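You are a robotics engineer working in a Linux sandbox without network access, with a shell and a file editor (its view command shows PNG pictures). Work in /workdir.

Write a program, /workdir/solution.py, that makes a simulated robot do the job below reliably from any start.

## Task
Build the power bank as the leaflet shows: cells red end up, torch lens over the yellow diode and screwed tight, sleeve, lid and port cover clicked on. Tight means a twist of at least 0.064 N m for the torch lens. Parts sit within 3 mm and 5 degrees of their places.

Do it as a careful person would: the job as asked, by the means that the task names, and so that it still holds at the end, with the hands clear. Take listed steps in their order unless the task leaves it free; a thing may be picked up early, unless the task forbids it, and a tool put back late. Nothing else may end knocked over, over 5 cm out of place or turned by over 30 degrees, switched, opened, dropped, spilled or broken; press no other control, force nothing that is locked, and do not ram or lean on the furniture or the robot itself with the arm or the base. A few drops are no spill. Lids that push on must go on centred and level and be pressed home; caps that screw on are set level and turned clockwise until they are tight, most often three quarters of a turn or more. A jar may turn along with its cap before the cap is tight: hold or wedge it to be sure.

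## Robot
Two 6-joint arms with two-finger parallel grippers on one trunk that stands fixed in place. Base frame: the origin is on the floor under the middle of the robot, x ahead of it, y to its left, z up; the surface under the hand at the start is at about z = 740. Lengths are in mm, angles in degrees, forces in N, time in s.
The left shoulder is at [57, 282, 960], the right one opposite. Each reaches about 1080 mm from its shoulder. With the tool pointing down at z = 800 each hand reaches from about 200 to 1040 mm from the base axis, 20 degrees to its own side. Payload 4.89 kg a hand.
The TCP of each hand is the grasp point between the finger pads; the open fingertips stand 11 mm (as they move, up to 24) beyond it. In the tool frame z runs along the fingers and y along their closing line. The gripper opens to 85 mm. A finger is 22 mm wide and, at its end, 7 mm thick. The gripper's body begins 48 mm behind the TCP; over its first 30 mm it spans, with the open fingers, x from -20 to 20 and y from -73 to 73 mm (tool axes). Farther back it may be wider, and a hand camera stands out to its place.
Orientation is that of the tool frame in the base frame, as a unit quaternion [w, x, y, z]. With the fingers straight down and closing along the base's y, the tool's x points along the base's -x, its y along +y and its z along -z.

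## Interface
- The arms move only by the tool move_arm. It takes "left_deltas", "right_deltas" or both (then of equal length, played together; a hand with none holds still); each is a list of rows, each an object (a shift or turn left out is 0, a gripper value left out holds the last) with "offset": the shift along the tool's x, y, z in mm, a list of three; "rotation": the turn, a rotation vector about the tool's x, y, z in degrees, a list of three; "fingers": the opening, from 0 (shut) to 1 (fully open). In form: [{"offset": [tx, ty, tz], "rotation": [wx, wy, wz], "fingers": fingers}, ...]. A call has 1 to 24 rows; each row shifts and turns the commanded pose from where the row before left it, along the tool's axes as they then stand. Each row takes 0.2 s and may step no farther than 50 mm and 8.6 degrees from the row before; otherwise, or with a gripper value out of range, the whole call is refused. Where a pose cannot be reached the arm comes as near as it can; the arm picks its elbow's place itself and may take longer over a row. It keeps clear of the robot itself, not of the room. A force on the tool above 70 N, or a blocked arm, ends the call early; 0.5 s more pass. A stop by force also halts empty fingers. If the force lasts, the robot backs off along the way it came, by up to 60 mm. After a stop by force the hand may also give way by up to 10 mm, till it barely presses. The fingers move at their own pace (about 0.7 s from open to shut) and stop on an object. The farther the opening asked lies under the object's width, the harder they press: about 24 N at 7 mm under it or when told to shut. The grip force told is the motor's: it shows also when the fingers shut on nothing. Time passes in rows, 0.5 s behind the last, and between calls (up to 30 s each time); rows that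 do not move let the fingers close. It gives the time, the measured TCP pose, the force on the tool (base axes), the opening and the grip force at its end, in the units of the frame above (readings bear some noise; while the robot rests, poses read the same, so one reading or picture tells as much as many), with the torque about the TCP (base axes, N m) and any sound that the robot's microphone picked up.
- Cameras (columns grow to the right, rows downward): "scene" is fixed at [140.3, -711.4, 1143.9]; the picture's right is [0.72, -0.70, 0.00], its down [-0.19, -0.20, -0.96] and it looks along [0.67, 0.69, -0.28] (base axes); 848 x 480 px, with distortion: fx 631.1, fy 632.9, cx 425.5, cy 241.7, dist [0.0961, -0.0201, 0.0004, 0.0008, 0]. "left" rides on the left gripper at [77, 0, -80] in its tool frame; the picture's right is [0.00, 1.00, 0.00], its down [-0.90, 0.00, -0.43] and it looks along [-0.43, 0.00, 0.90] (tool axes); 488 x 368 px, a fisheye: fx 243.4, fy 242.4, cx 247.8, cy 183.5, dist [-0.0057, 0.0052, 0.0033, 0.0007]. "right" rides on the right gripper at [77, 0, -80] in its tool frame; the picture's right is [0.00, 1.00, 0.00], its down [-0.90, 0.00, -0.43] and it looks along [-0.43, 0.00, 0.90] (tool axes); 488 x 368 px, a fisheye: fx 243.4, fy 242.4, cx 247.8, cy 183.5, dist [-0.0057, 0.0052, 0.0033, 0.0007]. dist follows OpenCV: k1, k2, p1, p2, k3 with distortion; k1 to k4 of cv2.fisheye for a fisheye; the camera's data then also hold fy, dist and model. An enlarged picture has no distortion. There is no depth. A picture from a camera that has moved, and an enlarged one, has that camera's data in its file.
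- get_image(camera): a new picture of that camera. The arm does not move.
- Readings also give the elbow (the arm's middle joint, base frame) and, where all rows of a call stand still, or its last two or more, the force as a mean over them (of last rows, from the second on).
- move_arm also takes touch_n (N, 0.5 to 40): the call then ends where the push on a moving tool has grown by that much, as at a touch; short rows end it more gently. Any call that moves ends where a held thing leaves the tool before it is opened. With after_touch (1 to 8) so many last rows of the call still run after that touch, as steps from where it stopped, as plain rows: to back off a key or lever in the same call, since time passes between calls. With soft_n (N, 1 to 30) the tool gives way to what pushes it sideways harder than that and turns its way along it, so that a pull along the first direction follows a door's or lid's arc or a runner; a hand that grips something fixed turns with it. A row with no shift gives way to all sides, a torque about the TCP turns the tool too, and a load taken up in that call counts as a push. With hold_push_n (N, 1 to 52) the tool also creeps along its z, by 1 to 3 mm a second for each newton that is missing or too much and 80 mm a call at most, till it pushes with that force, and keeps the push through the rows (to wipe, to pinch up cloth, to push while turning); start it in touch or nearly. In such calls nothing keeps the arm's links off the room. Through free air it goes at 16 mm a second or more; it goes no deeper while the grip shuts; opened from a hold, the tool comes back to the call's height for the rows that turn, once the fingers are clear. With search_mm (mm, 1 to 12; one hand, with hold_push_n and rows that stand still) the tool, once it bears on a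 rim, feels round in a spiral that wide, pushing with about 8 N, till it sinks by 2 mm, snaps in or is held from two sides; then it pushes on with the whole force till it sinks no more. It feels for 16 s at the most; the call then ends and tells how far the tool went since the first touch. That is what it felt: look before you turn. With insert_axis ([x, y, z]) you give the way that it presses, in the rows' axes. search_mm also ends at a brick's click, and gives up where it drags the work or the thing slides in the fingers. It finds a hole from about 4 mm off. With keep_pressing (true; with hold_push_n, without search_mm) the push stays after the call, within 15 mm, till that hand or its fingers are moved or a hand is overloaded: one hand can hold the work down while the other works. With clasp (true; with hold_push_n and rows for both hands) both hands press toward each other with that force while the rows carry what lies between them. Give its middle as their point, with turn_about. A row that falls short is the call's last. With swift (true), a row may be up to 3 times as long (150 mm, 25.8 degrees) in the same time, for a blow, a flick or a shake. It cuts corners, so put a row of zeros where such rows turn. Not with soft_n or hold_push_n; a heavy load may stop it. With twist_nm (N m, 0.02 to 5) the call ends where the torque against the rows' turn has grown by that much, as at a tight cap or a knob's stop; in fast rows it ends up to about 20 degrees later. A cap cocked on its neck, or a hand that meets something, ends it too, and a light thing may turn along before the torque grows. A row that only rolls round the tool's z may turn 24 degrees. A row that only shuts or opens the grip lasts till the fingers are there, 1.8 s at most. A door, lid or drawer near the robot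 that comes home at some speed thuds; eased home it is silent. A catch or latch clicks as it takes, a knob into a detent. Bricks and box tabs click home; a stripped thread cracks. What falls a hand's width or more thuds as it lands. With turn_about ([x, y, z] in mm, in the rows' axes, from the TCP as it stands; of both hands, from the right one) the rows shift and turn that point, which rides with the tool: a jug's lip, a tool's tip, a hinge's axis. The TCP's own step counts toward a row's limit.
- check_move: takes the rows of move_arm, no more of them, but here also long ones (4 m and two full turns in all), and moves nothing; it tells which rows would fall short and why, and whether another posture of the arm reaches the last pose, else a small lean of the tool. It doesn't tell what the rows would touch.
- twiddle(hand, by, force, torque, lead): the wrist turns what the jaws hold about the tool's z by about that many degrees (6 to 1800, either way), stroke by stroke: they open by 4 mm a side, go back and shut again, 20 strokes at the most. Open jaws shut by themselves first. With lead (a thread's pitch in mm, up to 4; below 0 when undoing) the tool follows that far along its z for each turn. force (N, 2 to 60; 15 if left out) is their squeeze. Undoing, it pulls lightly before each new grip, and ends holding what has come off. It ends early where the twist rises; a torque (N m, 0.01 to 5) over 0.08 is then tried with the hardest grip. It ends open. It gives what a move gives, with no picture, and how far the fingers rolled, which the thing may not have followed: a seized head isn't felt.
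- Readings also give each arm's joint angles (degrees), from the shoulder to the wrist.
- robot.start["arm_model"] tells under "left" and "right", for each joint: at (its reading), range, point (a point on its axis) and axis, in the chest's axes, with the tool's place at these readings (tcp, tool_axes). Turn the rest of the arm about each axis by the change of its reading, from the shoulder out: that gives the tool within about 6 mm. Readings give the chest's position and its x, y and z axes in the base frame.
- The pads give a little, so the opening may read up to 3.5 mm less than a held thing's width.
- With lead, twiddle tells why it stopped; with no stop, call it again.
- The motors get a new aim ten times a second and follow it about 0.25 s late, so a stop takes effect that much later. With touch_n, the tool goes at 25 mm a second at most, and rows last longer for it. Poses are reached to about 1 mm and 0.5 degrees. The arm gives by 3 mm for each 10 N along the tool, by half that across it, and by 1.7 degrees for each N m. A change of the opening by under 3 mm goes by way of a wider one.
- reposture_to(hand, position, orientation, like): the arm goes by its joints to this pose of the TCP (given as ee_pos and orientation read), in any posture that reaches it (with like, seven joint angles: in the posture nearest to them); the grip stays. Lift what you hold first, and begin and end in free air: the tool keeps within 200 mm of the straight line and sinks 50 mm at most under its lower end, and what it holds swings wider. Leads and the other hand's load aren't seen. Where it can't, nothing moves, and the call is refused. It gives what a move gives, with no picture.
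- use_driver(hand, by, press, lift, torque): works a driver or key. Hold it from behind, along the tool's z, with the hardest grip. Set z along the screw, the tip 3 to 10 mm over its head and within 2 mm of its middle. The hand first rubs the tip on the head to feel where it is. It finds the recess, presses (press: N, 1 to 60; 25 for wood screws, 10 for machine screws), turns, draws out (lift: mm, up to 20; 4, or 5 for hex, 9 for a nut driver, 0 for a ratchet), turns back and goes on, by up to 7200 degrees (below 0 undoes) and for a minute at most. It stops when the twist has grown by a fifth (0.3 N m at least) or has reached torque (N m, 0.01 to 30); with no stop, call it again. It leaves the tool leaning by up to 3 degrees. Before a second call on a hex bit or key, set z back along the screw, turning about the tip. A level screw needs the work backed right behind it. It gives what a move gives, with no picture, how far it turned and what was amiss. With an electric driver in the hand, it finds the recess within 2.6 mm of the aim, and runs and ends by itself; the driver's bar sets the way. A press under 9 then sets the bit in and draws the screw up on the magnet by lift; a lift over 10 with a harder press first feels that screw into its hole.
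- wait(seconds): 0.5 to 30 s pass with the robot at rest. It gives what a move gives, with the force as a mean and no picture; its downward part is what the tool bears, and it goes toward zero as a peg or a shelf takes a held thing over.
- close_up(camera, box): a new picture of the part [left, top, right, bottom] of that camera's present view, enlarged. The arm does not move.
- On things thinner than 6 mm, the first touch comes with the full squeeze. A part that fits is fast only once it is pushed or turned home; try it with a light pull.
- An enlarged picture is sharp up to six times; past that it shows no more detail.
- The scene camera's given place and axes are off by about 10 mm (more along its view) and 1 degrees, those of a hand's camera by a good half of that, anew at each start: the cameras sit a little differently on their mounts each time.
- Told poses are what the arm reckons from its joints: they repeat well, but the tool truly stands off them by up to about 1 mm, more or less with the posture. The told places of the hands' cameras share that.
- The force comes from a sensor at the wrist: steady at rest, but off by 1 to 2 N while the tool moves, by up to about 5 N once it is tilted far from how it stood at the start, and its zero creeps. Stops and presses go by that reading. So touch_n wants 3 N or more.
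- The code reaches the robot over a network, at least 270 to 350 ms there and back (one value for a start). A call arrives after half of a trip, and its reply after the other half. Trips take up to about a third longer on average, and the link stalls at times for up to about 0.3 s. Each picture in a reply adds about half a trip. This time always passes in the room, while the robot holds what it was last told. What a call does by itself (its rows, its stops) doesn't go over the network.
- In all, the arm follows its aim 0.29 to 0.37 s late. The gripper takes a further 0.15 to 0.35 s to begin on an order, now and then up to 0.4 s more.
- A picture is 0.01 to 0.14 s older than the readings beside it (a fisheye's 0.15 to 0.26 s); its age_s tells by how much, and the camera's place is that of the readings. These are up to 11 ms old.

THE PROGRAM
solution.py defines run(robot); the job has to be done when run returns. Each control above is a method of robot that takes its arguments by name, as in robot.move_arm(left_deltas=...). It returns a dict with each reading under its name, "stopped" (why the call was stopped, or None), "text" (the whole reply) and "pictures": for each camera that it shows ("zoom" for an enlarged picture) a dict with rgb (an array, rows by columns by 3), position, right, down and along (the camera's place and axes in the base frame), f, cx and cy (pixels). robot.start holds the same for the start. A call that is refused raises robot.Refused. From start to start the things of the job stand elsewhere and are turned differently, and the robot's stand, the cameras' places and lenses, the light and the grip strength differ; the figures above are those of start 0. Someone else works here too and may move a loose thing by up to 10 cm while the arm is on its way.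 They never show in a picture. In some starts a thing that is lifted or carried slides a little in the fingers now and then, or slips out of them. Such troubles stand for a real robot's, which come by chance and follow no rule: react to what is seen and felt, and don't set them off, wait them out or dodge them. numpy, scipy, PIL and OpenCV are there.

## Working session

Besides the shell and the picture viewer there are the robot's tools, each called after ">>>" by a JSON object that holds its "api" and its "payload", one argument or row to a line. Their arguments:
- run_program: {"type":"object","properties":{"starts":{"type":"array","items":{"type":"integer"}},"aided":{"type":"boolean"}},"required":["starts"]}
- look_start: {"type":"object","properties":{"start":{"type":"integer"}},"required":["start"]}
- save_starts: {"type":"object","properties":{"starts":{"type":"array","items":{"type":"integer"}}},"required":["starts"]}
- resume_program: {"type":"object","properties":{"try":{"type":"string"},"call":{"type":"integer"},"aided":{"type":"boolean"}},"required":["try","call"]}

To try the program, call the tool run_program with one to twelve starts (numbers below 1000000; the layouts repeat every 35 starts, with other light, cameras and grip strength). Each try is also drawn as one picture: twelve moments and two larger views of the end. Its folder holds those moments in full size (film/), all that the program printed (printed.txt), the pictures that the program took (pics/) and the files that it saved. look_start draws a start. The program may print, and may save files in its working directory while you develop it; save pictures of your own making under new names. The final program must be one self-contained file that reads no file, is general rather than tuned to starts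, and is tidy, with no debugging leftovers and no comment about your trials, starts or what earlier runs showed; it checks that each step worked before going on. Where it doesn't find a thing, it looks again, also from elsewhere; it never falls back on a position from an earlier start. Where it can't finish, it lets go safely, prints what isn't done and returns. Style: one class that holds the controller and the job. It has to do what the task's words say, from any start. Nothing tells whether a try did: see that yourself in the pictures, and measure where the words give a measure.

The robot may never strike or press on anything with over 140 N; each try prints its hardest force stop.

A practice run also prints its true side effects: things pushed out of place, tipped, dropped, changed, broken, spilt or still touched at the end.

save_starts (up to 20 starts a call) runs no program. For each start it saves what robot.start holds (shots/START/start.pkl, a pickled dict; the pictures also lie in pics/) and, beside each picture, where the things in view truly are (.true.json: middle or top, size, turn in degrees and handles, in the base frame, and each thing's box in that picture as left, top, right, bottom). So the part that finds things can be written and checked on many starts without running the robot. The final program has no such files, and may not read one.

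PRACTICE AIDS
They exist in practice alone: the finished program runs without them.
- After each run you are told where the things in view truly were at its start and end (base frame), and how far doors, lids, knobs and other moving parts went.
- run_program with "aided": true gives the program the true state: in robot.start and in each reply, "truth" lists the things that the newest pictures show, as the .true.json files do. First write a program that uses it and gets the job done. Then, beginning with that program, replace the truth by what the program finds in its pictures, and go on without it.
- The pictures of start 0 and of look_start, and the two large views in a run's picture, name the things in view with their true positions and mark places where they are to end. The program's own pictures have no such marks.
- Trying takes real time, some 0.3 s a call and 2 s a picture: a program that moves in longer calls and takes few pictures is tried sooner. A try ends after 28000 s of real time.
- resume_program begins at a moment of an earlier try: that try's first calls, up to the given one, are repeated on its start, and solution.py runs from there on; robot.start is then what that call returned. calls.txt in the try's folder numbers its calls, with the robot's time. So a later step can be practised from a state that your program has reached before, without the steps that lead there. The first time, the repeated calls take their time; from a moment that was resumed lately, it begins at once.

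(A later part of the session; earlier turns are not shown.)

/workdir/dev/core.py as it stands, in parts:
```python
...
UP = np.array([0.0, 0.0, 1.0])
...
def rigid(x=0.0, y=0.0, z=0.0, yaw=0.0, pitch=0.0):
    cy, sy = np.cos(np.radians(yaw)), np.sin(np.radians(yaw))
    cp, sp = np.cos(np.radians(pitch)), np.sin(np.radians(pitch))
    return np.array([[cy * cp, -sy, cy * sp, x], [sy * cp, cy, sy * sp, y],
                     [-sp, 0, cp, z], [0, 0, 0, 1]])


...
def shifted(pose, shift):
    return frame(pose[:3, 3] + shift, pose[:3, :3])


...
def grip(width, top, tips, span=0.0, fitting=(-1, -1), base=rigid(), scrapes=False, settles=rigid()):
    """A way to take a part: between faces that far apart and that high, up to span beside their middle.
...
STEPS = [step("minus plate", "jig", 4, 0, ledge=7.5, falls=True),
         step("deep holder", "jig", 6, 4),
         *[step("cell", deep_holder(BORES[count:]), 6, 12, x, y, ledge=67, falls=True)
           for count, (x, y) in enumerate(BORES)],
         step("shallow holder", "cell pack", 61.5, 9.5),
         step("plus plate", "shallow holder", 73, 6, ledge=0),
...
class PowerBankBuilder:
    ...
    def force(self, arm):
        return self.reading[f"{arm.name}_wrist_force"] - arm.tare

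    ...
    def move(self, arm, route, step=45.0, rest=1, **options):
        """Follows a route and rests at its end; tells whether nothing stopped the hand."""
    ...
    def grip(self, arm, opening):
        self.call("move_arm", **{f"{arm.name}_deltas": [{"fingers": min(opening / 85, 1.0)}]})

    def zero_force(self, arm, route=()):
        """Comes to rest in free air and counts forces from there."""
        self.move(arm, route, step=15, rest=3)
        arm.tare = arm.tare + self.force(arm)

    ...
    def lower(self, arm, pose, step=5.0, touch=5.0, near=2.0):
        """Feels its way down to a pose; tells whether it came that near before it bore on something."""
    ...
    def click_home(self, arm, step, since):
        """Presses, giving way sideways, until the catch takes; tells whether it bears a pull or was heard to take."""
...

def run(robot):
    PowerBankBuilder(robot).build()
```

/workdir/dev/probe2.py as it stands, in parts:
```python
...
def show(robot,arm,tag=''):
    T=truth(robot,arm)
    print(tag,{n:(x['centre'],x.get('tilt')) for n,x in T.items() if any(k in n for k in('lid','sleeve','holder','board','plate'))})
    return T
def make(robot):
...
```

>>> {"api": "resume_program", "payload": {
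  "try": "062_start243",
  "call": 286,
  "aided": true
}}

```text
start 243: the program ran to its end; ended at 936 s after 126 calls; force stops 0; side effects: none; picture: runs/069_start243/film.png
truly, at the start (base frame, mm): minus plate middle [760.0, -250.0, 757.0], turned -90.0 degrees; deep cell holder middle [665.0, -141.0, 755.0], turned 73.0 degrees; battery cell middle [745.0, 205.0, 780.0], turned -90.0 degrees; battery cell middle [745.0, 163.0, 780.0], turned -43.0 degrees; battery cell middle [745.0, 121.0, 780.0], turned 4.0 degrees; battery cell middle [745.0, 79.0, 780.0], turned 51.0 degrees; battery cell middle [745.0, 37.0, 780.0], turned 98.0 degrees; battery cell middle [805.0, 205.0, 780.0], turned 145.0 degrees; battery cell middle [805.0, 163.0, 780.0], turned -168.0 degrees; battery cell middle [805.0, 121.0, 780.0], turned -121.0 degrees; battery cell middle [805.0, 79.0, 780.0], turned -74.0 degrees; battery cell middle [805.0, 37.0, 780.0], turned -27.0 degrees; shallow cell holder middle [616.0, -345.0, 750.0], turned 81.0 degrees; plus plate middle [842.0, -390.0, 757.0], turned -90.0 degrees; circuit board middle [925.0, -250.0, 760.0], turned -90.0 degrees; case sleeve middle [915.0, 190.0, 785.0], turned -90.0 degrees
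truly, at the end (base frame, mm): case sleeve middle [866.0, -95.0, 795.0], turned -89.0 degrees; top lid middle [866.0, -95.0, 836.0], turned -89.0 degrees; torch lens middle [944.0, -340.0, 755.0], turned -18.0 degrees; port cover middle [911.0, -428.0, 753.0], turned -28.0 degrees; bottom shell middle [866.0, -95.0, 753.0], turned -90.0 degrees; beige job board middle [845.0, -95.0, 772.0], turned -90.0 degrees; power bank leaflet middle [1105.0, -84.0, 873.0], turned -92.0 degrees
.9] aimz 830.1 F [-1.  -0.3 14.1] T [-0.11  0.03  0.09] w 51.5 None None
   click_home pos [865.1 -75.  836.9] aimz 828.6 F [-0.9 -0.7 17.2] T [-0.05  0.1   0.07] w 51.5 None None
   click_home pos [865.2 -75.  836.9] aimz 827.1 F [-1.  -0.4 18.6] T [-0.09  0.13  0.07] w 51.5 None None
   click_home pos [865.3 -74.9 836.8] aimz 825.6 F [-0.9 -0.4 21.8] T [-0.06  0.23  0.07] w 51.5 None None
   ease pos [865.2 -75.1 837. ] aimz 824.1 F [0.4 0.1 2.3] T [-0.28 -0.09  0.06] w 51.5 None None
   ease pos [865.1 -75.2 837.2] aimz 836.8 F [-0.4 -0.7 -6.1] T [-0.14 -0.22  0.1 ] w 51.5 None None
   click_home pos [865.  -75.3 837.1] aimz 840.5 F [-0.3  0.8  1.2] T [-0.17 -0.11  0.06] w 51.5 None None
   let_go pos [864.4 -74.8 865.4] aimz 836.9 F [-0.1  0.8  0. ] T [-0.24 -0.11  0.03] w 64.8 None None
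   travel pos [864.8 -74.6 873.9] aimz 866.4 F [-0.3  0.1  0. ] T [-0.15 -0.13  0.05] w 67.5 None None
   lower pos [865.  -74.8 855.3] aimz 874.4 F [0. 0. 0.] T [-0.16 -0.08  0.06] w 67.5 None None
   zero_force pos [864.9 -74.8 855.2] aimz 854.8 F [0.1 0.  0.6] T [-0.12 -0.08  0.06] w 67.5 None None
   reseat pos [865.  -74.7 855.3] aimz 854.8 F [0.6 0.1 2.2] T [-0.18  0.03  0.02] w 51.5 None None
   click_home pos [865.  -74.6 855.2] aimz 854.8 F [0.1 0.  4.5] T [-0.17 -0.04  0.04] w 51.5 None None
   click_home pos [865.  -74.5 855.1] aimz 853.3 F [0.4 0.2 5.9] T [-0.22  0.02  0.01] w 51.5 None None
   click_home pos [865.  -74.4 855. ] aimz 851.8 F [-0.1 -0.4  8.5] T [-0.17 -0.01  0.05] w 51.5 None None
   click_home pos [865.1 -74.3 854.9] aimz 850.3 F [ 0.2 -0.6 10.2] T [-0.14  0.08  0.02] w 51.5 None None
   click_home pos [865.2 -74.4 855.1] aimz 848.8 F [-0.5 -0.2 12.1] T [-0.21  0.    0.03] w 51.5 None None
   click_home pos [865.  -74.7 854.1] aimz 847.3 F [ 0.2 -0.8 13.5] T [-0.11  0.09  0.04] w 51.5 snap None
   ease pos [865.2 -74.8 854.3] aimz 845.8 F [ 0.2 -0.3 -0.5] T [-0.17 -0.04  0.04] w 51.5 None None
   ease pos [865.  -75.2 856. ] aimz 854.1 F [ 0.1 -0.2 -7.7] T [-0.06 -0.02  0.06] w 51.5 None None
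   click_home pos [865.4 -75.1 854.4] aimz 857.8 F [-0.4  1.3 -0.6] T [-0.12 -0.05  0.02] w 51.5 None None
   let_go pos [864.7 -74.2 884.6] aimz 854.2 F [-0.8 -0.2 -0.9] T [-0.12 -0.16  0.07] w 64.3 None None
secured ['snap', 'snap']
end {'plus plate': ([866.0, -94.0, 822.0], 0), 'circuit board': ([866.0, -94.0, 826.0], 0), 'case sleeve': ([866.0, -95.0, 795.0], 0), 'top lid': ([866.0, -95.0, 836.0], 0), 'beige job board': ([845.0, -95.0, 772.0], 0)}
```

```bash
cd /workdir; cp dev/core.py solution.py; cut -c1-130 runs/069_start243/printed.txt | tail -n +23
```

```text
holds True ['snap']
   let_go pos [864.6 -74.7 882.7] aimz 852.2 F [0.2 0.5 0.5] T [-0.15 -0.08  0.05] w 64.8 None None
   travel pos [864.6 -74.7 874.7] aimz 882.4 F [ 0.3  0.2 -0.1] T [-0.12 -0.08  0.06] w 67.5 None None
   lower pos [865.2 -73.9 835.6] aimz 874.2 F [-0.6  0.9  0.2] T [-0.21 -0.19  0.09] w 67.5 None None
   zero_force pos [865.2 -73.8 835.6] aimz 835.6 F [-0.6  1.   0.2] T [-0.23 -0.18  0.1 ] w 67.5 None None
   reseat pos [865.1 -73.9 835.8] aimz 835.6 F [-0.5 -0.4 -0.1] T [-0.18 -0.23  0.09] w 51.5 None None
   click_home pos [865.1 -73.8 835.8] aimz 835.6 F [ 0.1 -0.3  2.7] T [-0.22 -0.16  0.07] w 51.5 None None
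   click_home pos [865.2 -73.8 835.7] aimz 834.1 F [ 0.2 -0.3  5.7] T [-0.23 -0.07  0.06] w 51.5 None None
   click_home pos [865.3 -73.7 835.7] aimz 832.6 F [-0.1 -0.7  7.7] T [-0.15 -0.09  0.05] w 51.5 None None
   click_home pos [865.3 -73.7 835.7] aimz 831.1 F [-0.2 -0.6 10.7] T [-0.14  0.02  0.06] w 51.5 None None
   click_home pos [865.2 -73.9 835.6] aimz 829.6 F [ 0.8  0.9 12.7] T [-0.14  0.03  0.03] w 51.5 None None
   click_home pos [865.3 -73.9 835.6] aimz 828.1 F [-0.4 -0.2 15.6] T [-0.15  0.09  0.04] w 51.5 None None
   click_home pos [865.3 -73.9 835.6] aimz 826.6 F [-0.7 -0.1 16.9] T [-0.18  0.11  0.05] w 51.5 None None
   click_home pos [865.3 -73.8 835.5] aimz 825.1 F [-1.1 -0.1 20.2] T [-0.14  0.13  0.06] w 51.5 None None
   ease pos [865.4 -74.1 835.8] aimz 823.6 F [0.9 0.  0.1] T [-0.25 -0.09  0.04] w 51.5 None None
   ease pos [865.4 -74.3 837.6] aimz 835.5 F [ 0.8 -0.4 -6.9] T [-0.02 -0.08  0.04] w 51.5 None None
   click_home pos [865.5 -74.4 835.7] aimz 839.3 F [-0.8  0.9  0.1] T [-0.23 -0.19  0.1 ] w 51.5 None None
   let_go pos [865.8 -74.2 865.9] aimz 835.6 F [ 0.5 -0.2  0.8] T [-0.16 -0.11  0.05] w 63.7 None None
   travel pos [864.2 -74.6 876.8] aimz 865.7 F [ 0.6 -0.4  0.4] T [-0.15 -0.12  0.05] w 68.8 None None
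   lower pos [865.2 -75.  852.8] aimz 876.7 F [ 1.  -0.6  0.5] T [-0.13 -0.05  0.04] w 68.8 None None
   zero_force pos [865.3 -75.1 853. ] aimz 852.7 F [ 0.8 -0.4  0.8] T [-0.16 -0.07  0.05] w 68.8 None None
   reseat pos [865.4 -75.  853.2] aimz 852.7 F [-0.1 -0.2 -0.1] T [-0.14 -0.1   0.07] w 51.5 None None
   click_home pos [865.3 -74.9 853.1] aimz 852.7 F [-0.6 -0.3  3.5] T [-0.13 -0.12  0.09] w 51.5 None None
   click_home pos [865.3 -74.8 853.1] aimz 851.2 F [-0.6 -0.6  5.1] T [-0.11 -0.13  0.1 ] w 51.5 None None
   click_home pos [865.2 -74.9 853. ] aimz 849.7 F [-0.5 -0.2  8.3] T [-0.16 -0.06  0.09] w 51.5 None None
   click_home pos [865.1 -75.  853. ] aimz 848.2 F [-0.1  1.  10.3] T [-0.08 -0.03  0.07] w 51.5 None None
   click_home pos [865.2 -75.  852.9] aimz 846.7 F [-0.5 -0.8 11.3] T [-0.05  0.    0.07] w 51.5 None None
   click_home pos [865.3 -75.  852.8] aimz 845.2 F [-1.  -0.3 14.3] T [-0.11  0.04  0.05] w 51.5 None None
   click_home pos [865.3 -75.1 852.8] aimz 843.7 F [-1.   1.3 15.7] T [-0.14 -0.02  0.05] w 51.5 None None
   click_home pos [865.4 -75.1 852.7] aimz 842.2 F [-2.1 -0.1 18.9] T [-0.1   0.03  0.08] w 51.5 None None
   click_home pos [865.  -75.1 852.5] aimz 840.7 F [ 0.8  0.5 20.1] T [-0.21  0.04  0.06] w 51.5 None None
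   click_home pos [865.3 -75.2 852.4] aimz 839.2 F [-2.   0.3 22.1] T [-0.15  0.09  0.08] w 51.5 None None
   click_home pos [865.2 -75.  852.3] aimz 837.7 F [-0.6 -0.8 24.9] T [-0.23  0.06  0.1 ] w 51.5 None None
   ease pos [864.8 -74.9 852.8] aimz 836.2 F [ 2.  -1.   0.1] T [-0.32 -0.09  0.07] w 51.5 None None
   ease pos [865.  -75.5 853.9] aimz 852.3 F [ 0.4 -0.7 -7.2] T [-0.06 -0.04  0.03] w 51.5 None None
   click_home pos [864.8 -75.1 853.3] aimz 856.3 F [ 0.3  1.2 -1.2] T [-0.1  -0.04  0.02] w 51.5 None None
   let_go pos [864.4 -75.  882.4] aimz 852.6 F [-0.7  0.2 -1.3] T [-0.21 -0.17  0.07] w 64.8 None None
   travel pos [864.5 -74.8 874.1] aimz 882.5 F [ 0.3  0.2 -0.2] T [-0.19 -0.03  0.04] w 68.8 None None
   lower pos [864.8 -74.9 836.8] aimz 874.0 F [-0.1  0.6 -0.9] T [-0.27 -0.11  0.06] w 68.8 None None
   zero_force pos [864.7 -74.9 836.9] aimz 836.7 F [ 0.1  0.3 -1. ] T [-0.22 -0.07  0.05] w 68.8 None None
   reseat pos [864.8 -74.8 837. ] aimz 836.7 F [0.1 0.1 0.3] T [-0.25 -0.06  0.06] w 51.5 None None
   click_home pos [864.8 -74.7 837. ] aimz 836.7 F [ 0.4 -0.2  2.5] T [-0.24 -0.01  0.05] w 51.5 None None
   click_home pos [864.8 -74.7 836.9] aimz 835.2 F [ 0.2 -0.6  5.9] T [-0.17  0.04  0.03] w 51.5 None None
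   click_home pos [865.1 -74.8 836.9] aimz 833.7 F [-1.6  0.8  7.3] T [-0.21  0.05  0.02] w 51.5 None None
   click_home pos [865.  -74.9 836.9] aimz 832.2 F [-0.2  1.5 10.5] T [-0.26 -0.02  0.05] w 51.5 None None
   click_home pos [865.1 -74.9 836.8] aimz 830.7 F [-0.3  0.1 11.7] T [-0.25  0.07  0.03] w 51.5 None None
   click_home pos [865.1 -74.8 836.8] aimz 829.2 F [-0.9 -0.3 14.8] T [-0.2   0.08  0.05] w 51.5 None None
   click_home pos [865.2 -74.8 836.8] aimz 827.7 F [-1.1 -0.2 16.7] T [-0.18  0.06  0.05] w 51.5 None None
   click_home pos [865.2 -74.9 836.7] aimz 826.2 F [-0.6  1.2 19.6] T [-0.2   0.1   0.04] w 51.5 None None
   click_home pos [865.1 -74.7 836.7] aimz 824.7 F [ 0.3 -1.8 21. ] T [-0.17  0.1   0.07] w 51.5 None None
   ease pos [864.9 -74.5 836.9] aimz 823.2 F [ 2.1 -2.1  1.4] T [-0.18 -0.07  0.05] w 51.5 None None
   ease pos [864.9 -74.9 838.3] aimz 836.7 F [ 0.  -0.1 -7.3] T [-0.24 -0.03  0.06] w 51.5 None None
   click_home pos [864.5 -74.3 836.9] aimz 840.4 F [ 0.9 -0.5  0.4] T [-0.24 -0.11  0.06] w 51.5 None None
   let_go pos [864.3 -74.5 867.1] aimz 836.8 F [-0.2 -0.5 -0.2] T [-0.15 -0.09  0.03] w 64.8 None None
   travel pos [864.6 -74.3 874.1] aimz 866.9 F [-0.1 -0.2  0.8] T [-0.15 -0.08  0.05] w 68.8 None None
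   lower pos [865.2 -74.7 852.9] aimz 873.8 F [-0.2 -0.8 -0.1] T [-0.12 -0.1   0.07] w 68.8 None None
   zero_force pos [865.3 -74.8 853.1] aimz 853.4 F [ 0.  -1.4 -0.1] T [-0.06 -0.07  0.06] w 68.8 None None
   reseat pos [865.1 -74.8 853.2] aimz 853.4 F [-0.8  0.5 -0.3] T [-0.1  -0.12  0.06] w 51.5 None None
   click_home pos [865.1 -74.7 853.1] aimz 853.4 F [-0.5  0.6  2.1] T [-0.15 -0.12  0.06] w 51.5 None None
   click_home pos [865.2 -74.7 853.1] aimz 851.9 F [-1.1  0.9  5.8] T [-0.14 -0.16  0.06] w 51.5 None None
   click_home pos [865.3 -74.7 853. ] aimz 850.4 F [-1.5  1.1  7.6] T [-0.17 -0.17  0.07] w 51.5 None None
   click_home pos [865.5 -74.6 853. ] aimz 848.9 F [-1.3  1.2  9.2] T [-0.18 -0.11  0.07] w 51.5 None None
   click_home pos [865.2 -74.5 852.9] aimz 847.4 F [ 0.1 -0.9 12.2] T [-0.08 -0.11  0.08] w 51.5 None None
   click_home pos [865.4 -74.7 852.9] aimz 845.9 F [-1.   2.5 13.2] T [-0.19 -0.1   0.05] w 51.5 None None
   click_home pos [865.2 -74.5 852.7] aimz 844.4 F [ 0.  -0.2 16.6] T [-0.17 -0.1   0.08] w 51.5 None None
   click_home pos [865.5 -74.5 852.7] aimz 842.9 F [-1.7  1.6 17.8] T [-0.23  0.04  0.07] w 51.5 None None
   click_home pos [865.3 -74.4 852.6] aimz 841.4 F [-0.7  0.2 20.5] T [-0.28 -0.05  0.09] w 51.5 None None
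   click_home pos [865.2 -74.4 852.5] aimz 839.9 F [ 0.1  1.7 21.8] T [-0.25 -0.01  0.07] w 51.5 None None
   click_home pos [865.3 -74.3 852.4] aimz 838.4 F [-1.1  0.5 23.6] T [-0.27 -0.05  0.09] w 51.5 None None
   click_home pos [865.1 -74.4 852.5] aimz 836.9 F [-1.   0.2 26.7] T [-0.22  0.09  0.07] w 51.5 None None
   ease pos [865.1 -74.6 852.9] aimz 835.4 F [ 1.4 -0.4  0.7] T [-0.4  -0.21  0.04] w 51.5 None None
   ease pos [864.7 -74.5 853.5] aimz 852.5 F [ 1.7 -1.1 -4. ] T [-0.22 -0.12  0.03] w 51.5 None None
   click_home pos [864.7 -74.1 853.5] aimz 856.4 F [0.5 0.8 3. ] T [-0.14 -0.12  0.06] w 51.5 None None
   let_go pos [864.  -73.3 882.6] aimz 852.5 F [-0.3  0.9  0.2] T [-0.16 -0.14  0.04] w 64.3 None None
   travel pos [864.6 -74.8 874.4] aimz 882.5 F [0.6 1.6 0.5] T [-0.24  0.02  0.04] w 68.8 None None
   lower pos [864.8 -75.  837.7] aimz 874.2 F [-0.1  1.1  0.6] T [-0.16 -0.1   0.09] w 68.8 None None
   zero_force pos [864.8 -74.9 837.5] aimz 837.6 F [-0.1  0.9  0.5] T [-0.13 -0.09  0.06] w 68.8 None None
   reseat pos [865.  -75.2 837.1] aimz 837.6 F [ 0.5 -0.2  0.2] T [-0.1  -0.01  0.03] w 51.5 None None
   click_home pos [864.9 -75.1 837.1] aimz 837.6 F [0.  0.2 2.6] T [-0.2  -0.08  0.07] w 51.5 None None
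   click_home pos [864.9 -75.1 837. ] aimz 836.1 F [-0.5 -0.2  6.3] T [-0.14 -0.09  0.07] w 51.5 None None
   click_home pos [864.9 -75.1 837. ] aimz 834.6 F [-0.5 -0.1  7.8] T [-0.16 -0.05  0.07] w 51.5 None None
   click_home pos [864.9 -75.  837. ] aimz 833.1 F [-0.8 -0.2  9.5] T [-0.15 -0.08  0.08] w 51.5 None None
   click_home pos [864.9 -75.  836.9] aimz 831.6 F [-1.1 -0.4 12.6] T [-0.1  -0.02  0.09] w 51.5 None None
   click_home pos [865.  -75.  836.9] aimz 830.1 F [-1.  -0.3 14.1] T [-0.11  0.03  0.09] w 51.5 None None
   click_home pos [865.1 -75.  836.9] aimz 828.6 F [-0.9 -0.7 17.2] T [-0.05  0.1   0.07] w 51.5 None None
   click_home pos [865.2 -75.  836.9] aimz 827.1 F [-1.  -0.4 18.6] T [-0.09  0.13  0.07] w 51.5 None None
   click_home pos [865.3 -74.9 836.8] aimz 825.6 F [-0.9 -0.4 21.8] T [-0.06  0.23  0.07] w 51.5 None None
   ease pos [865.2 -75.1 837. ] aimz 824.1 F [0.4 0.1 2.3] T [-0.28 -0.09  0.06] w 51.5 None None
   ease pos [865.1 -75.2 837.2] aimz 836.8 F [-0.4 -0.7 -6.1] T [-0.14 -0.22  0.1 ] w 51.5 None None
   click_home pos [865.  -75.3 837.1] aimz 840.5 F [-0.3  0.8  1.2] T [-0.17 -0.11  0.06] w 51.5 None None
   let_go pos [864.4 -74.8 865.4] aimz 836.9 F [-0.1  0.8  0. ] T [-0.24 -0.11  0.03] w 64.8 None None
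   travel pos [864.8 -74.6 873.9] aimz 866.4 F [-0.3  0.1  0. ] T [-0.15 -0.13  0.05] w 67.5 None None
   lower pos [865.  -74.8 855.3] aimz 874.4 F [0. 0. 0.] T [-0.16 -0.08  0.06] w 67.5 None None
   zero_force pos [864.9 -74.8 855.2] aimz 854.8 F [0.1 0.  0.6] T [-0.12 -0.08  0.06] w 67.5 None None
   reseat pos [865.  -74.7 855.3] aimz 854.8 F [0.6 0.1 2.2] T [-0.18  0.03  0.02] w 51.5 None None
   click_home pos [865.  -74.6 855.2] aimz 854.8 F [0.1 0.  4.5] T [-0.17 -0.04  0.04] w 51.5 None None
   click_home pos [865.  -74.5 855.1] aimz 853.3 F [0.4 0.2 5.9] T [-0.22  0.02  0.01] w 51.5 None None
   click_home pos [865.  -74.4 855. ] aimz 851.8 F [-0.1 -0.4  8.5] T [-0.17 -0.01  0.05] w 51.5 None None
   click_home pos [865.1 -74.3 854.9] aimz 850.3 F [ 0.2 -0.6 10.2] T [-0.14  0.08  0.02] w 51.5 None None
   click_home pos [865.2 -74.4 855.1] aimz 848.8 F [-0.5 -0.2 12.1] T [-0.21  0.    0.03] w 51.5 None None
   click_home pos [865.  -74.7 854.1] aimz 847.3 F [ 0.2 -0.8 13.5] T [-0.11  0.09  0.04] w 51.5 snap None
   ease pos [865.2 -74.8 854.3] aimz 845.8 F [ 0.2 -0.3 -0.5] T [-0.17 -0.04  0.04] w 51.5 None None
   ease pos [865.  -75.2 856. ] aimz 854.1 F [ 0.1 -0.2 -7.7] T [-0.06 -0.02  0.06] w 51.5 None None
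   click_home pos [865.4 -75.1 854.4] aimz 857.8 F [-0.4  1.3 -0.6] T [-0.12 -0.05  0.02] w 51.5 None None
   let_go pos [864.7 -74.2 884.6] aimz 854.2 F [-0.8 -0.2 -0.9] T [-0.12 -0.16  0.07] w 64.3 None None
secured ['snap', 'snap']
end {'plus plate': ([866.0, -94.0, 822.0], 0), 'circuit board': ([866.0, -94.0, 826.0], 0), 'case sleeve': ([866.0, -95.0, 795.0],
```

```bash
cd /workdir; cp dev/core.py tmp/solution_070.py; rm -rf tmp/src_070; cp -r src tmp/src_070; python - <<'EOF'
s=open('/workdir/dev/probe2.py').read()
s=s[:s.index("def run(robot)")]+'''def run(robot):
    b=make(robot); arm=b.arm
    b.bench=rigid(865,-94,748)
    arm.tare=b.force(arm)
    step=[s for s in STEPS if s.name=='sleeve'][0]
    tool=shifted(arm.aim,-71*UP)
    print(b.lower(arm,shifted(tool,(0,0,-3)),3,3,8))
    print('holds',b.click_home(arm,step,0),b.sounds)
    b.move(arm,[64],rest=3); b.zero_force(arm); b.grip(arm,0)
    print('holds',b.click_home(arm,step,len(b.sounds)),b.sounds)
    show(robot,arm,'after')
'''
open('/workdir/dev/probe4.py','w').write(s)
EOF
cp dev/probe4.py solution.py
```

```text
(no output)
```

>>> {"api": "resume_program", "payload": {
  "try": "062_start243",
  "call": 252,
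  "aided": true
}}

```text
start 243: the program ran to its end; ended at 672 s after 26 calls; force stops 0; side effects: pb sleeve is still touched; picture: runs/070_start243/film.png
truly, at the start (base frame, mm): minus plate middle [760.0, -250.0, 757.0], turned -90.0 degrees; deep cell holder middle [665.0, -141.0, 755.0], turned 73.0 degrees; battery cell middle [745.0, 205.0, 780.0], turned -90.0 degrees; battery cell middle [745.0, 163.0, 780.0], turned -43.0 degrees; battery cell middle [745.0, 121.0, 780.0], turned 4.0 degrees; battery cell middle [745.0, 79.0, 780.0], turned 51.0 degrees; battery cell middle [745.0, 37.0, 780.0], turned 98.0 degrees; battery cell middle [805.0, 205.0, 780.0], turned 145.0 degrees; battery cell middle [805.0, 163.0, 780.0], turned -168.0 degrees; battery cell middle [805.0, 121.0, 780.0], turned -121.0 degrees; battery cell middle [805.0, 79.0, 780.0], turned -74.0 degrees; battery cell middle [805.0, 37.0, 780.0], turned -27.0 degrees; shallow cell holder middle [616.0, -345.0, 750.0], turned 81.0 degrees; plus plate middle [842.0, -390.0, 757.0], turned -90.0 degrees; circuit board middle [925.0, -250.0, 760.0], turned -90.0 degrees; case sleeve middle [915.0, 190.0, 785.0], turned -90.0 degrees
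truly, at the end (base frame, mm): deep cell holder middle [865.0, -94.0, 769.0], turned 90.0 degrees; battery cell middle [855.0, -137.0, 786.0], turned -110.0 degrees; battery cell middle [855.0, -94.0, 786.0], turned -69.0 degrees; battery cell middle [854.0, -51.0, 786.0], turned -19.0 degrees; battery cell middle [855.0, -116.0, 786.0], turned 134.0 degrees; battery cell middle [854.0, -73.0, 786.0], turned 159.0 degrees; shallow cell holder middle [865.0, -94.0, 819.0], turned 91.0 degrees; plus plate middle [866.0, -94.0, 822.0], turned -89.0 degrees; circuit board middle [865.0, -94.0, 826.0], turned -89.0 degrees; case sleeve middle [865.0, -94.0, 795.0], turned -89.0 degrees; top lid middle [915.0, 50.0, 758.0], turned -90.0 degrees; torch lens middle [944.0, -340.0, 755.0], turned -18.0 degrees; port cover middle [911.0, -428.0, 753.0], turned -28.0 degrees; bottom shell middle [865.0, -94.0, 753.0], turned -90.0 degrees; beige job board middle [845.0, -95.0, 772.0], turned -90.0 degrees; power bank leaflet middle [1105.0, -84.0, 873.0], turned -92.0 degrees
 0.02] w 51.5 snap stopped in row 4 (right hand): the force on the tool changed by as much as was asked; the commanded pose now lies on the row's line, as far along as the tool got
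True
   click_home pos [864.8 -94.6 832.5] aimz 832.5 F [ 0.1 -4.   0. ] T [0.06 0.   0.02] w 51.5 None None
   click_home pos [864.9 -94.7 832.4] aimz 831.0 F [-0.2 -1.4  4.1] T [0.   0.07 0.01] w 51.5 None None
   ease pos [864.9 -94.7 832.4] aimz 829.5 F [ 0.3 -0.4 -1.9] T [ 0.09 -0.01  0.02] w 51.5 None None
   ease pos [865.  -94.6 834.2] aimz 832.4 F [-0.1 -0.4 -6.3] T [ 0.12 -0.03  0.  ] w 51.5 None None
   click_home pos [865.2 -94.7 832.3] aimz 835.9 F [ 0.  -0.8 -1.6] T [0.16 0.03 0.01] w 51.5 None None
holds True ['snap']
   run pos [865.  -94.8 833.3] aimz 832.4 F [ 0.1 -0.2  0.9] T [ 0.08  0.   -0.01] w 64.8 None None
   zero_force pos [865.  -94.8 833.3] aimz 832.4 F [-0.1 -0.2  1. ] T [ 0.1  -0.02  0.01] w 64.8 None None
   run pos [865.  -94.8 833.5] aimz 832.4 F [ 0.4  0.  -0.2] T [0.07 0.03 0.  ] w 51.5 None None
   click_home pos [865.  -94.7 833.5] aimz 832.4 F [-0.4  0.   3.3] T [0.05 0.05 0.01] w 51.5 None None
   click_home pos [865.  -94.7 833.5] aimz 830.9 F [-0.8 -0.5  5.1] T [0.07 0.07 0.  ] w 51.5 None None
   click_home pos [865.  -94.7 833.4] aimz 829.4 F [-1.6 -0.8  8.3] T [0.09 0.1  0.01] w 51.5 None None
   click_home pos [865.  -94.7 833.4] aimz 827.9 F [ 0.8 -1.7 10.2] T [0.09 0.18 0.02] w 51.5 None None
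   click_home pos [865.2 -94.7 833.4] aimz 826.4 F [-2.  -1.3 13.3] T [0.1  0.19 0.01] w 51.5 None None
   click_home pos [865.2 -94.7 833.4] aimz 824.9 F [-0.9 -1.9 15.5] T [0.03 0.15 0.02] w 51.5 None None
   click_home pos [865.1 -94.7 833.4] aimz 823.4 F [ 1.3 -0.2 18.2] T [0.02 0.24 0.  ] w 51.5 None None
   click_home pos [865.2 -94.7 833.4] aimz 821.9 F [-1.4  0.6 20.4] T [0.02 0.27 0.  ] w 51.5 None None
   ease pos [864.9 -94.8 833.4] aimz 820.4 F [ 1.5 -0.3 -3. ] T [ 0.16 -0.02  0.03] w 51.5 None None
   ease pos [865.3 -94.9 835.3] aimz 833.4 F [ 0.6 -0.3 -7.4] T [0.12 0.04 0.  ] w 51.5 None None
   click_home pos [864.9 -94.7 833.4] aimz 836.9 F [ 0.6 -0.8 -2.9] T [0.15 0.05 0.02] w 51.5 None None
holds True ['snap']
after {'deep cell holder': ([865.0, -94.0, 769.0], 0), 'shallow cell holder': ([865.0, -94.0, 819.0], 0), 'plus plate': ([866.0, -94.0, 822.0], 0), 'circuit board': ([865.0, -94.0, 826.0], 0), 'case sleeve': ([865.0, -94.0, 795.0], 0), 'top lid': ([915.0, 50.0, 758.0], 0), 'beige job board': ([845.0, -95.0, 772.0], 0)}
```

```bash
cd /workdir; cp dev/core.py solution.py; cut -c1-170 runs/070_start243/printed.txt
```

```text
   lower pos [865.2 -94.2 841.3] aimz 903.0 F [ 0.7 -0.5  0.1] T [0.04 0.06 0.01] w 51.5 None None
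   lower pos [864.9 -95.1 832.5] aimz 903.0 F [ 0.3 -1.7 -1. ] T [0.03 0.   0.02] w 51.5 snap stopped in row 4 (right hand): the force on the tool changed by as much as w
True
   click_home pos [864.8 -94.6 832.5] aimz 832.5 F [ 0.1 -4.   0. ] T [0.06 0.   0.02] w 51.5 None None
   click_home pos [864.9 -94.7 832.4] aimz 831.0 F [-0.2 -1.4  4.1] T [0.   0.07 0.01] w 51.5 None None
   ease pos [864.9 -94.7 832.4] aimz 829.5 F [ 0.3 -0.4 -1.9] T [ 0.09 -0.01  0.02] w 51.5 None None
   ease pos [865.  -94.6 834.2] aimz 832.4 F [-0.1 -0.4 -6.3] T [ 0.12 -0.03  0.  ] w 51.5 None None
   click_home pos [865.2 -94.7 832.3] aimz 835.9 F [ 0.  -0.8 -1.6] T [0.16 0.03 0.01] w 51.5 None None
holds True ['snap']
   run pos [865.  -94.8 833.3] aimz 832.4 F [ 0.1 -0.2  0.9] T [ 0.08  0.   -0.01] w 64.8 None None
   zero_force pos [865.  -94.8 833.3] aimz 832.4 F [-0.1 -0.2  1. ] T [ 0.1  -0.02  0.01] w 64.8 None None
   run pos [865.  -94.8 833.5] aimz 832.4 F [ 0.4  0.  -0.2] T [0.07 0.03 0.  ] w 51.5 None None
   click_home pos [865.  -94.7 833.5] aimz 832.4 F [-0.4  0.   3.3] T [0.05 0.05 0.01] w 51.5 None None
   click_home pos [865.  -94.7 833.5] aimz 830.9 F [-0.8 -0.5  5.1] T [0.07 0.07 0.  ] w 51.5 None None
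   click_home pos [865.  -94.7 833.4] aimz 829.4 F [-1.6 -0.8  8.3] T [0.09 0.1  0.01] w 51.5 None None
   click_home pos [865.  -94.7 833.4] aimz 827.9 F [ 0.8 -1.7 10.2] T [0.09 0.18 0.02] w 51.5 None None
   click_home pos [865.2 -94.7 833.4] aimz 826.4 F [-2.  -1.3 13.3] T [0.1  0.19 0.01] w 51.5 None None
   click_home pos [865.2 -94.7 833.4] aimz 824.9 F [-0.9 -1.9 15.5] T [0.03 0.15 0.02] w 51.5 None None
   click_home pos [865.1 -94.7 833.4] aimz 823.4 F [ 1.3 -0.2 18.2] T [0.02 0.24 0.  ] w 51.5 None None
   click_home pos [865.2 -94.7 833.4] aimz 821.9 F [-1.4  0.6 20.4] T [0.02 0.27 0.  ] w 51.5 None None
   ease pos [864.9 -94.8 833.4] aimz 820.4 F [ 1.5 -0.3 -3. ] T [ 0.16 -0.02  0.03] w 51.5 None None
   ease pos [865.3 -94.9 835.3] aimz 833.4 F [ 0.6 -0.3 -7.4] T [0.12 0.04 0.  ] w 51.5 None None
   click_home pos [864.9 -94.7 833.4] aimz 836.9 F [ 0.6 -0.8 -2.9] T [0.15 0.05 0.02] w 51.5 None None
holds True ['snap']
after {'deep cell holder': ([865.0, -94.0, 769.0], 0), 'shallow cell holder': ([865.0, -94.0, 819.0], 0), 'plus plate': ([866.0, -94.0, 822.0], 0), 'circuit board': ([865
```

```bash
cd /workdir; cp dev/core.py solution.py; cmp solution.py tmp/solution_070.py && python -c "import ast;ast.parse(open('solution.py').read())"; awk 'length>120' solution.py | wc -l; grep -n "open(\|pickle\|truth\|workdir" solution.py
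```

```text
0
```

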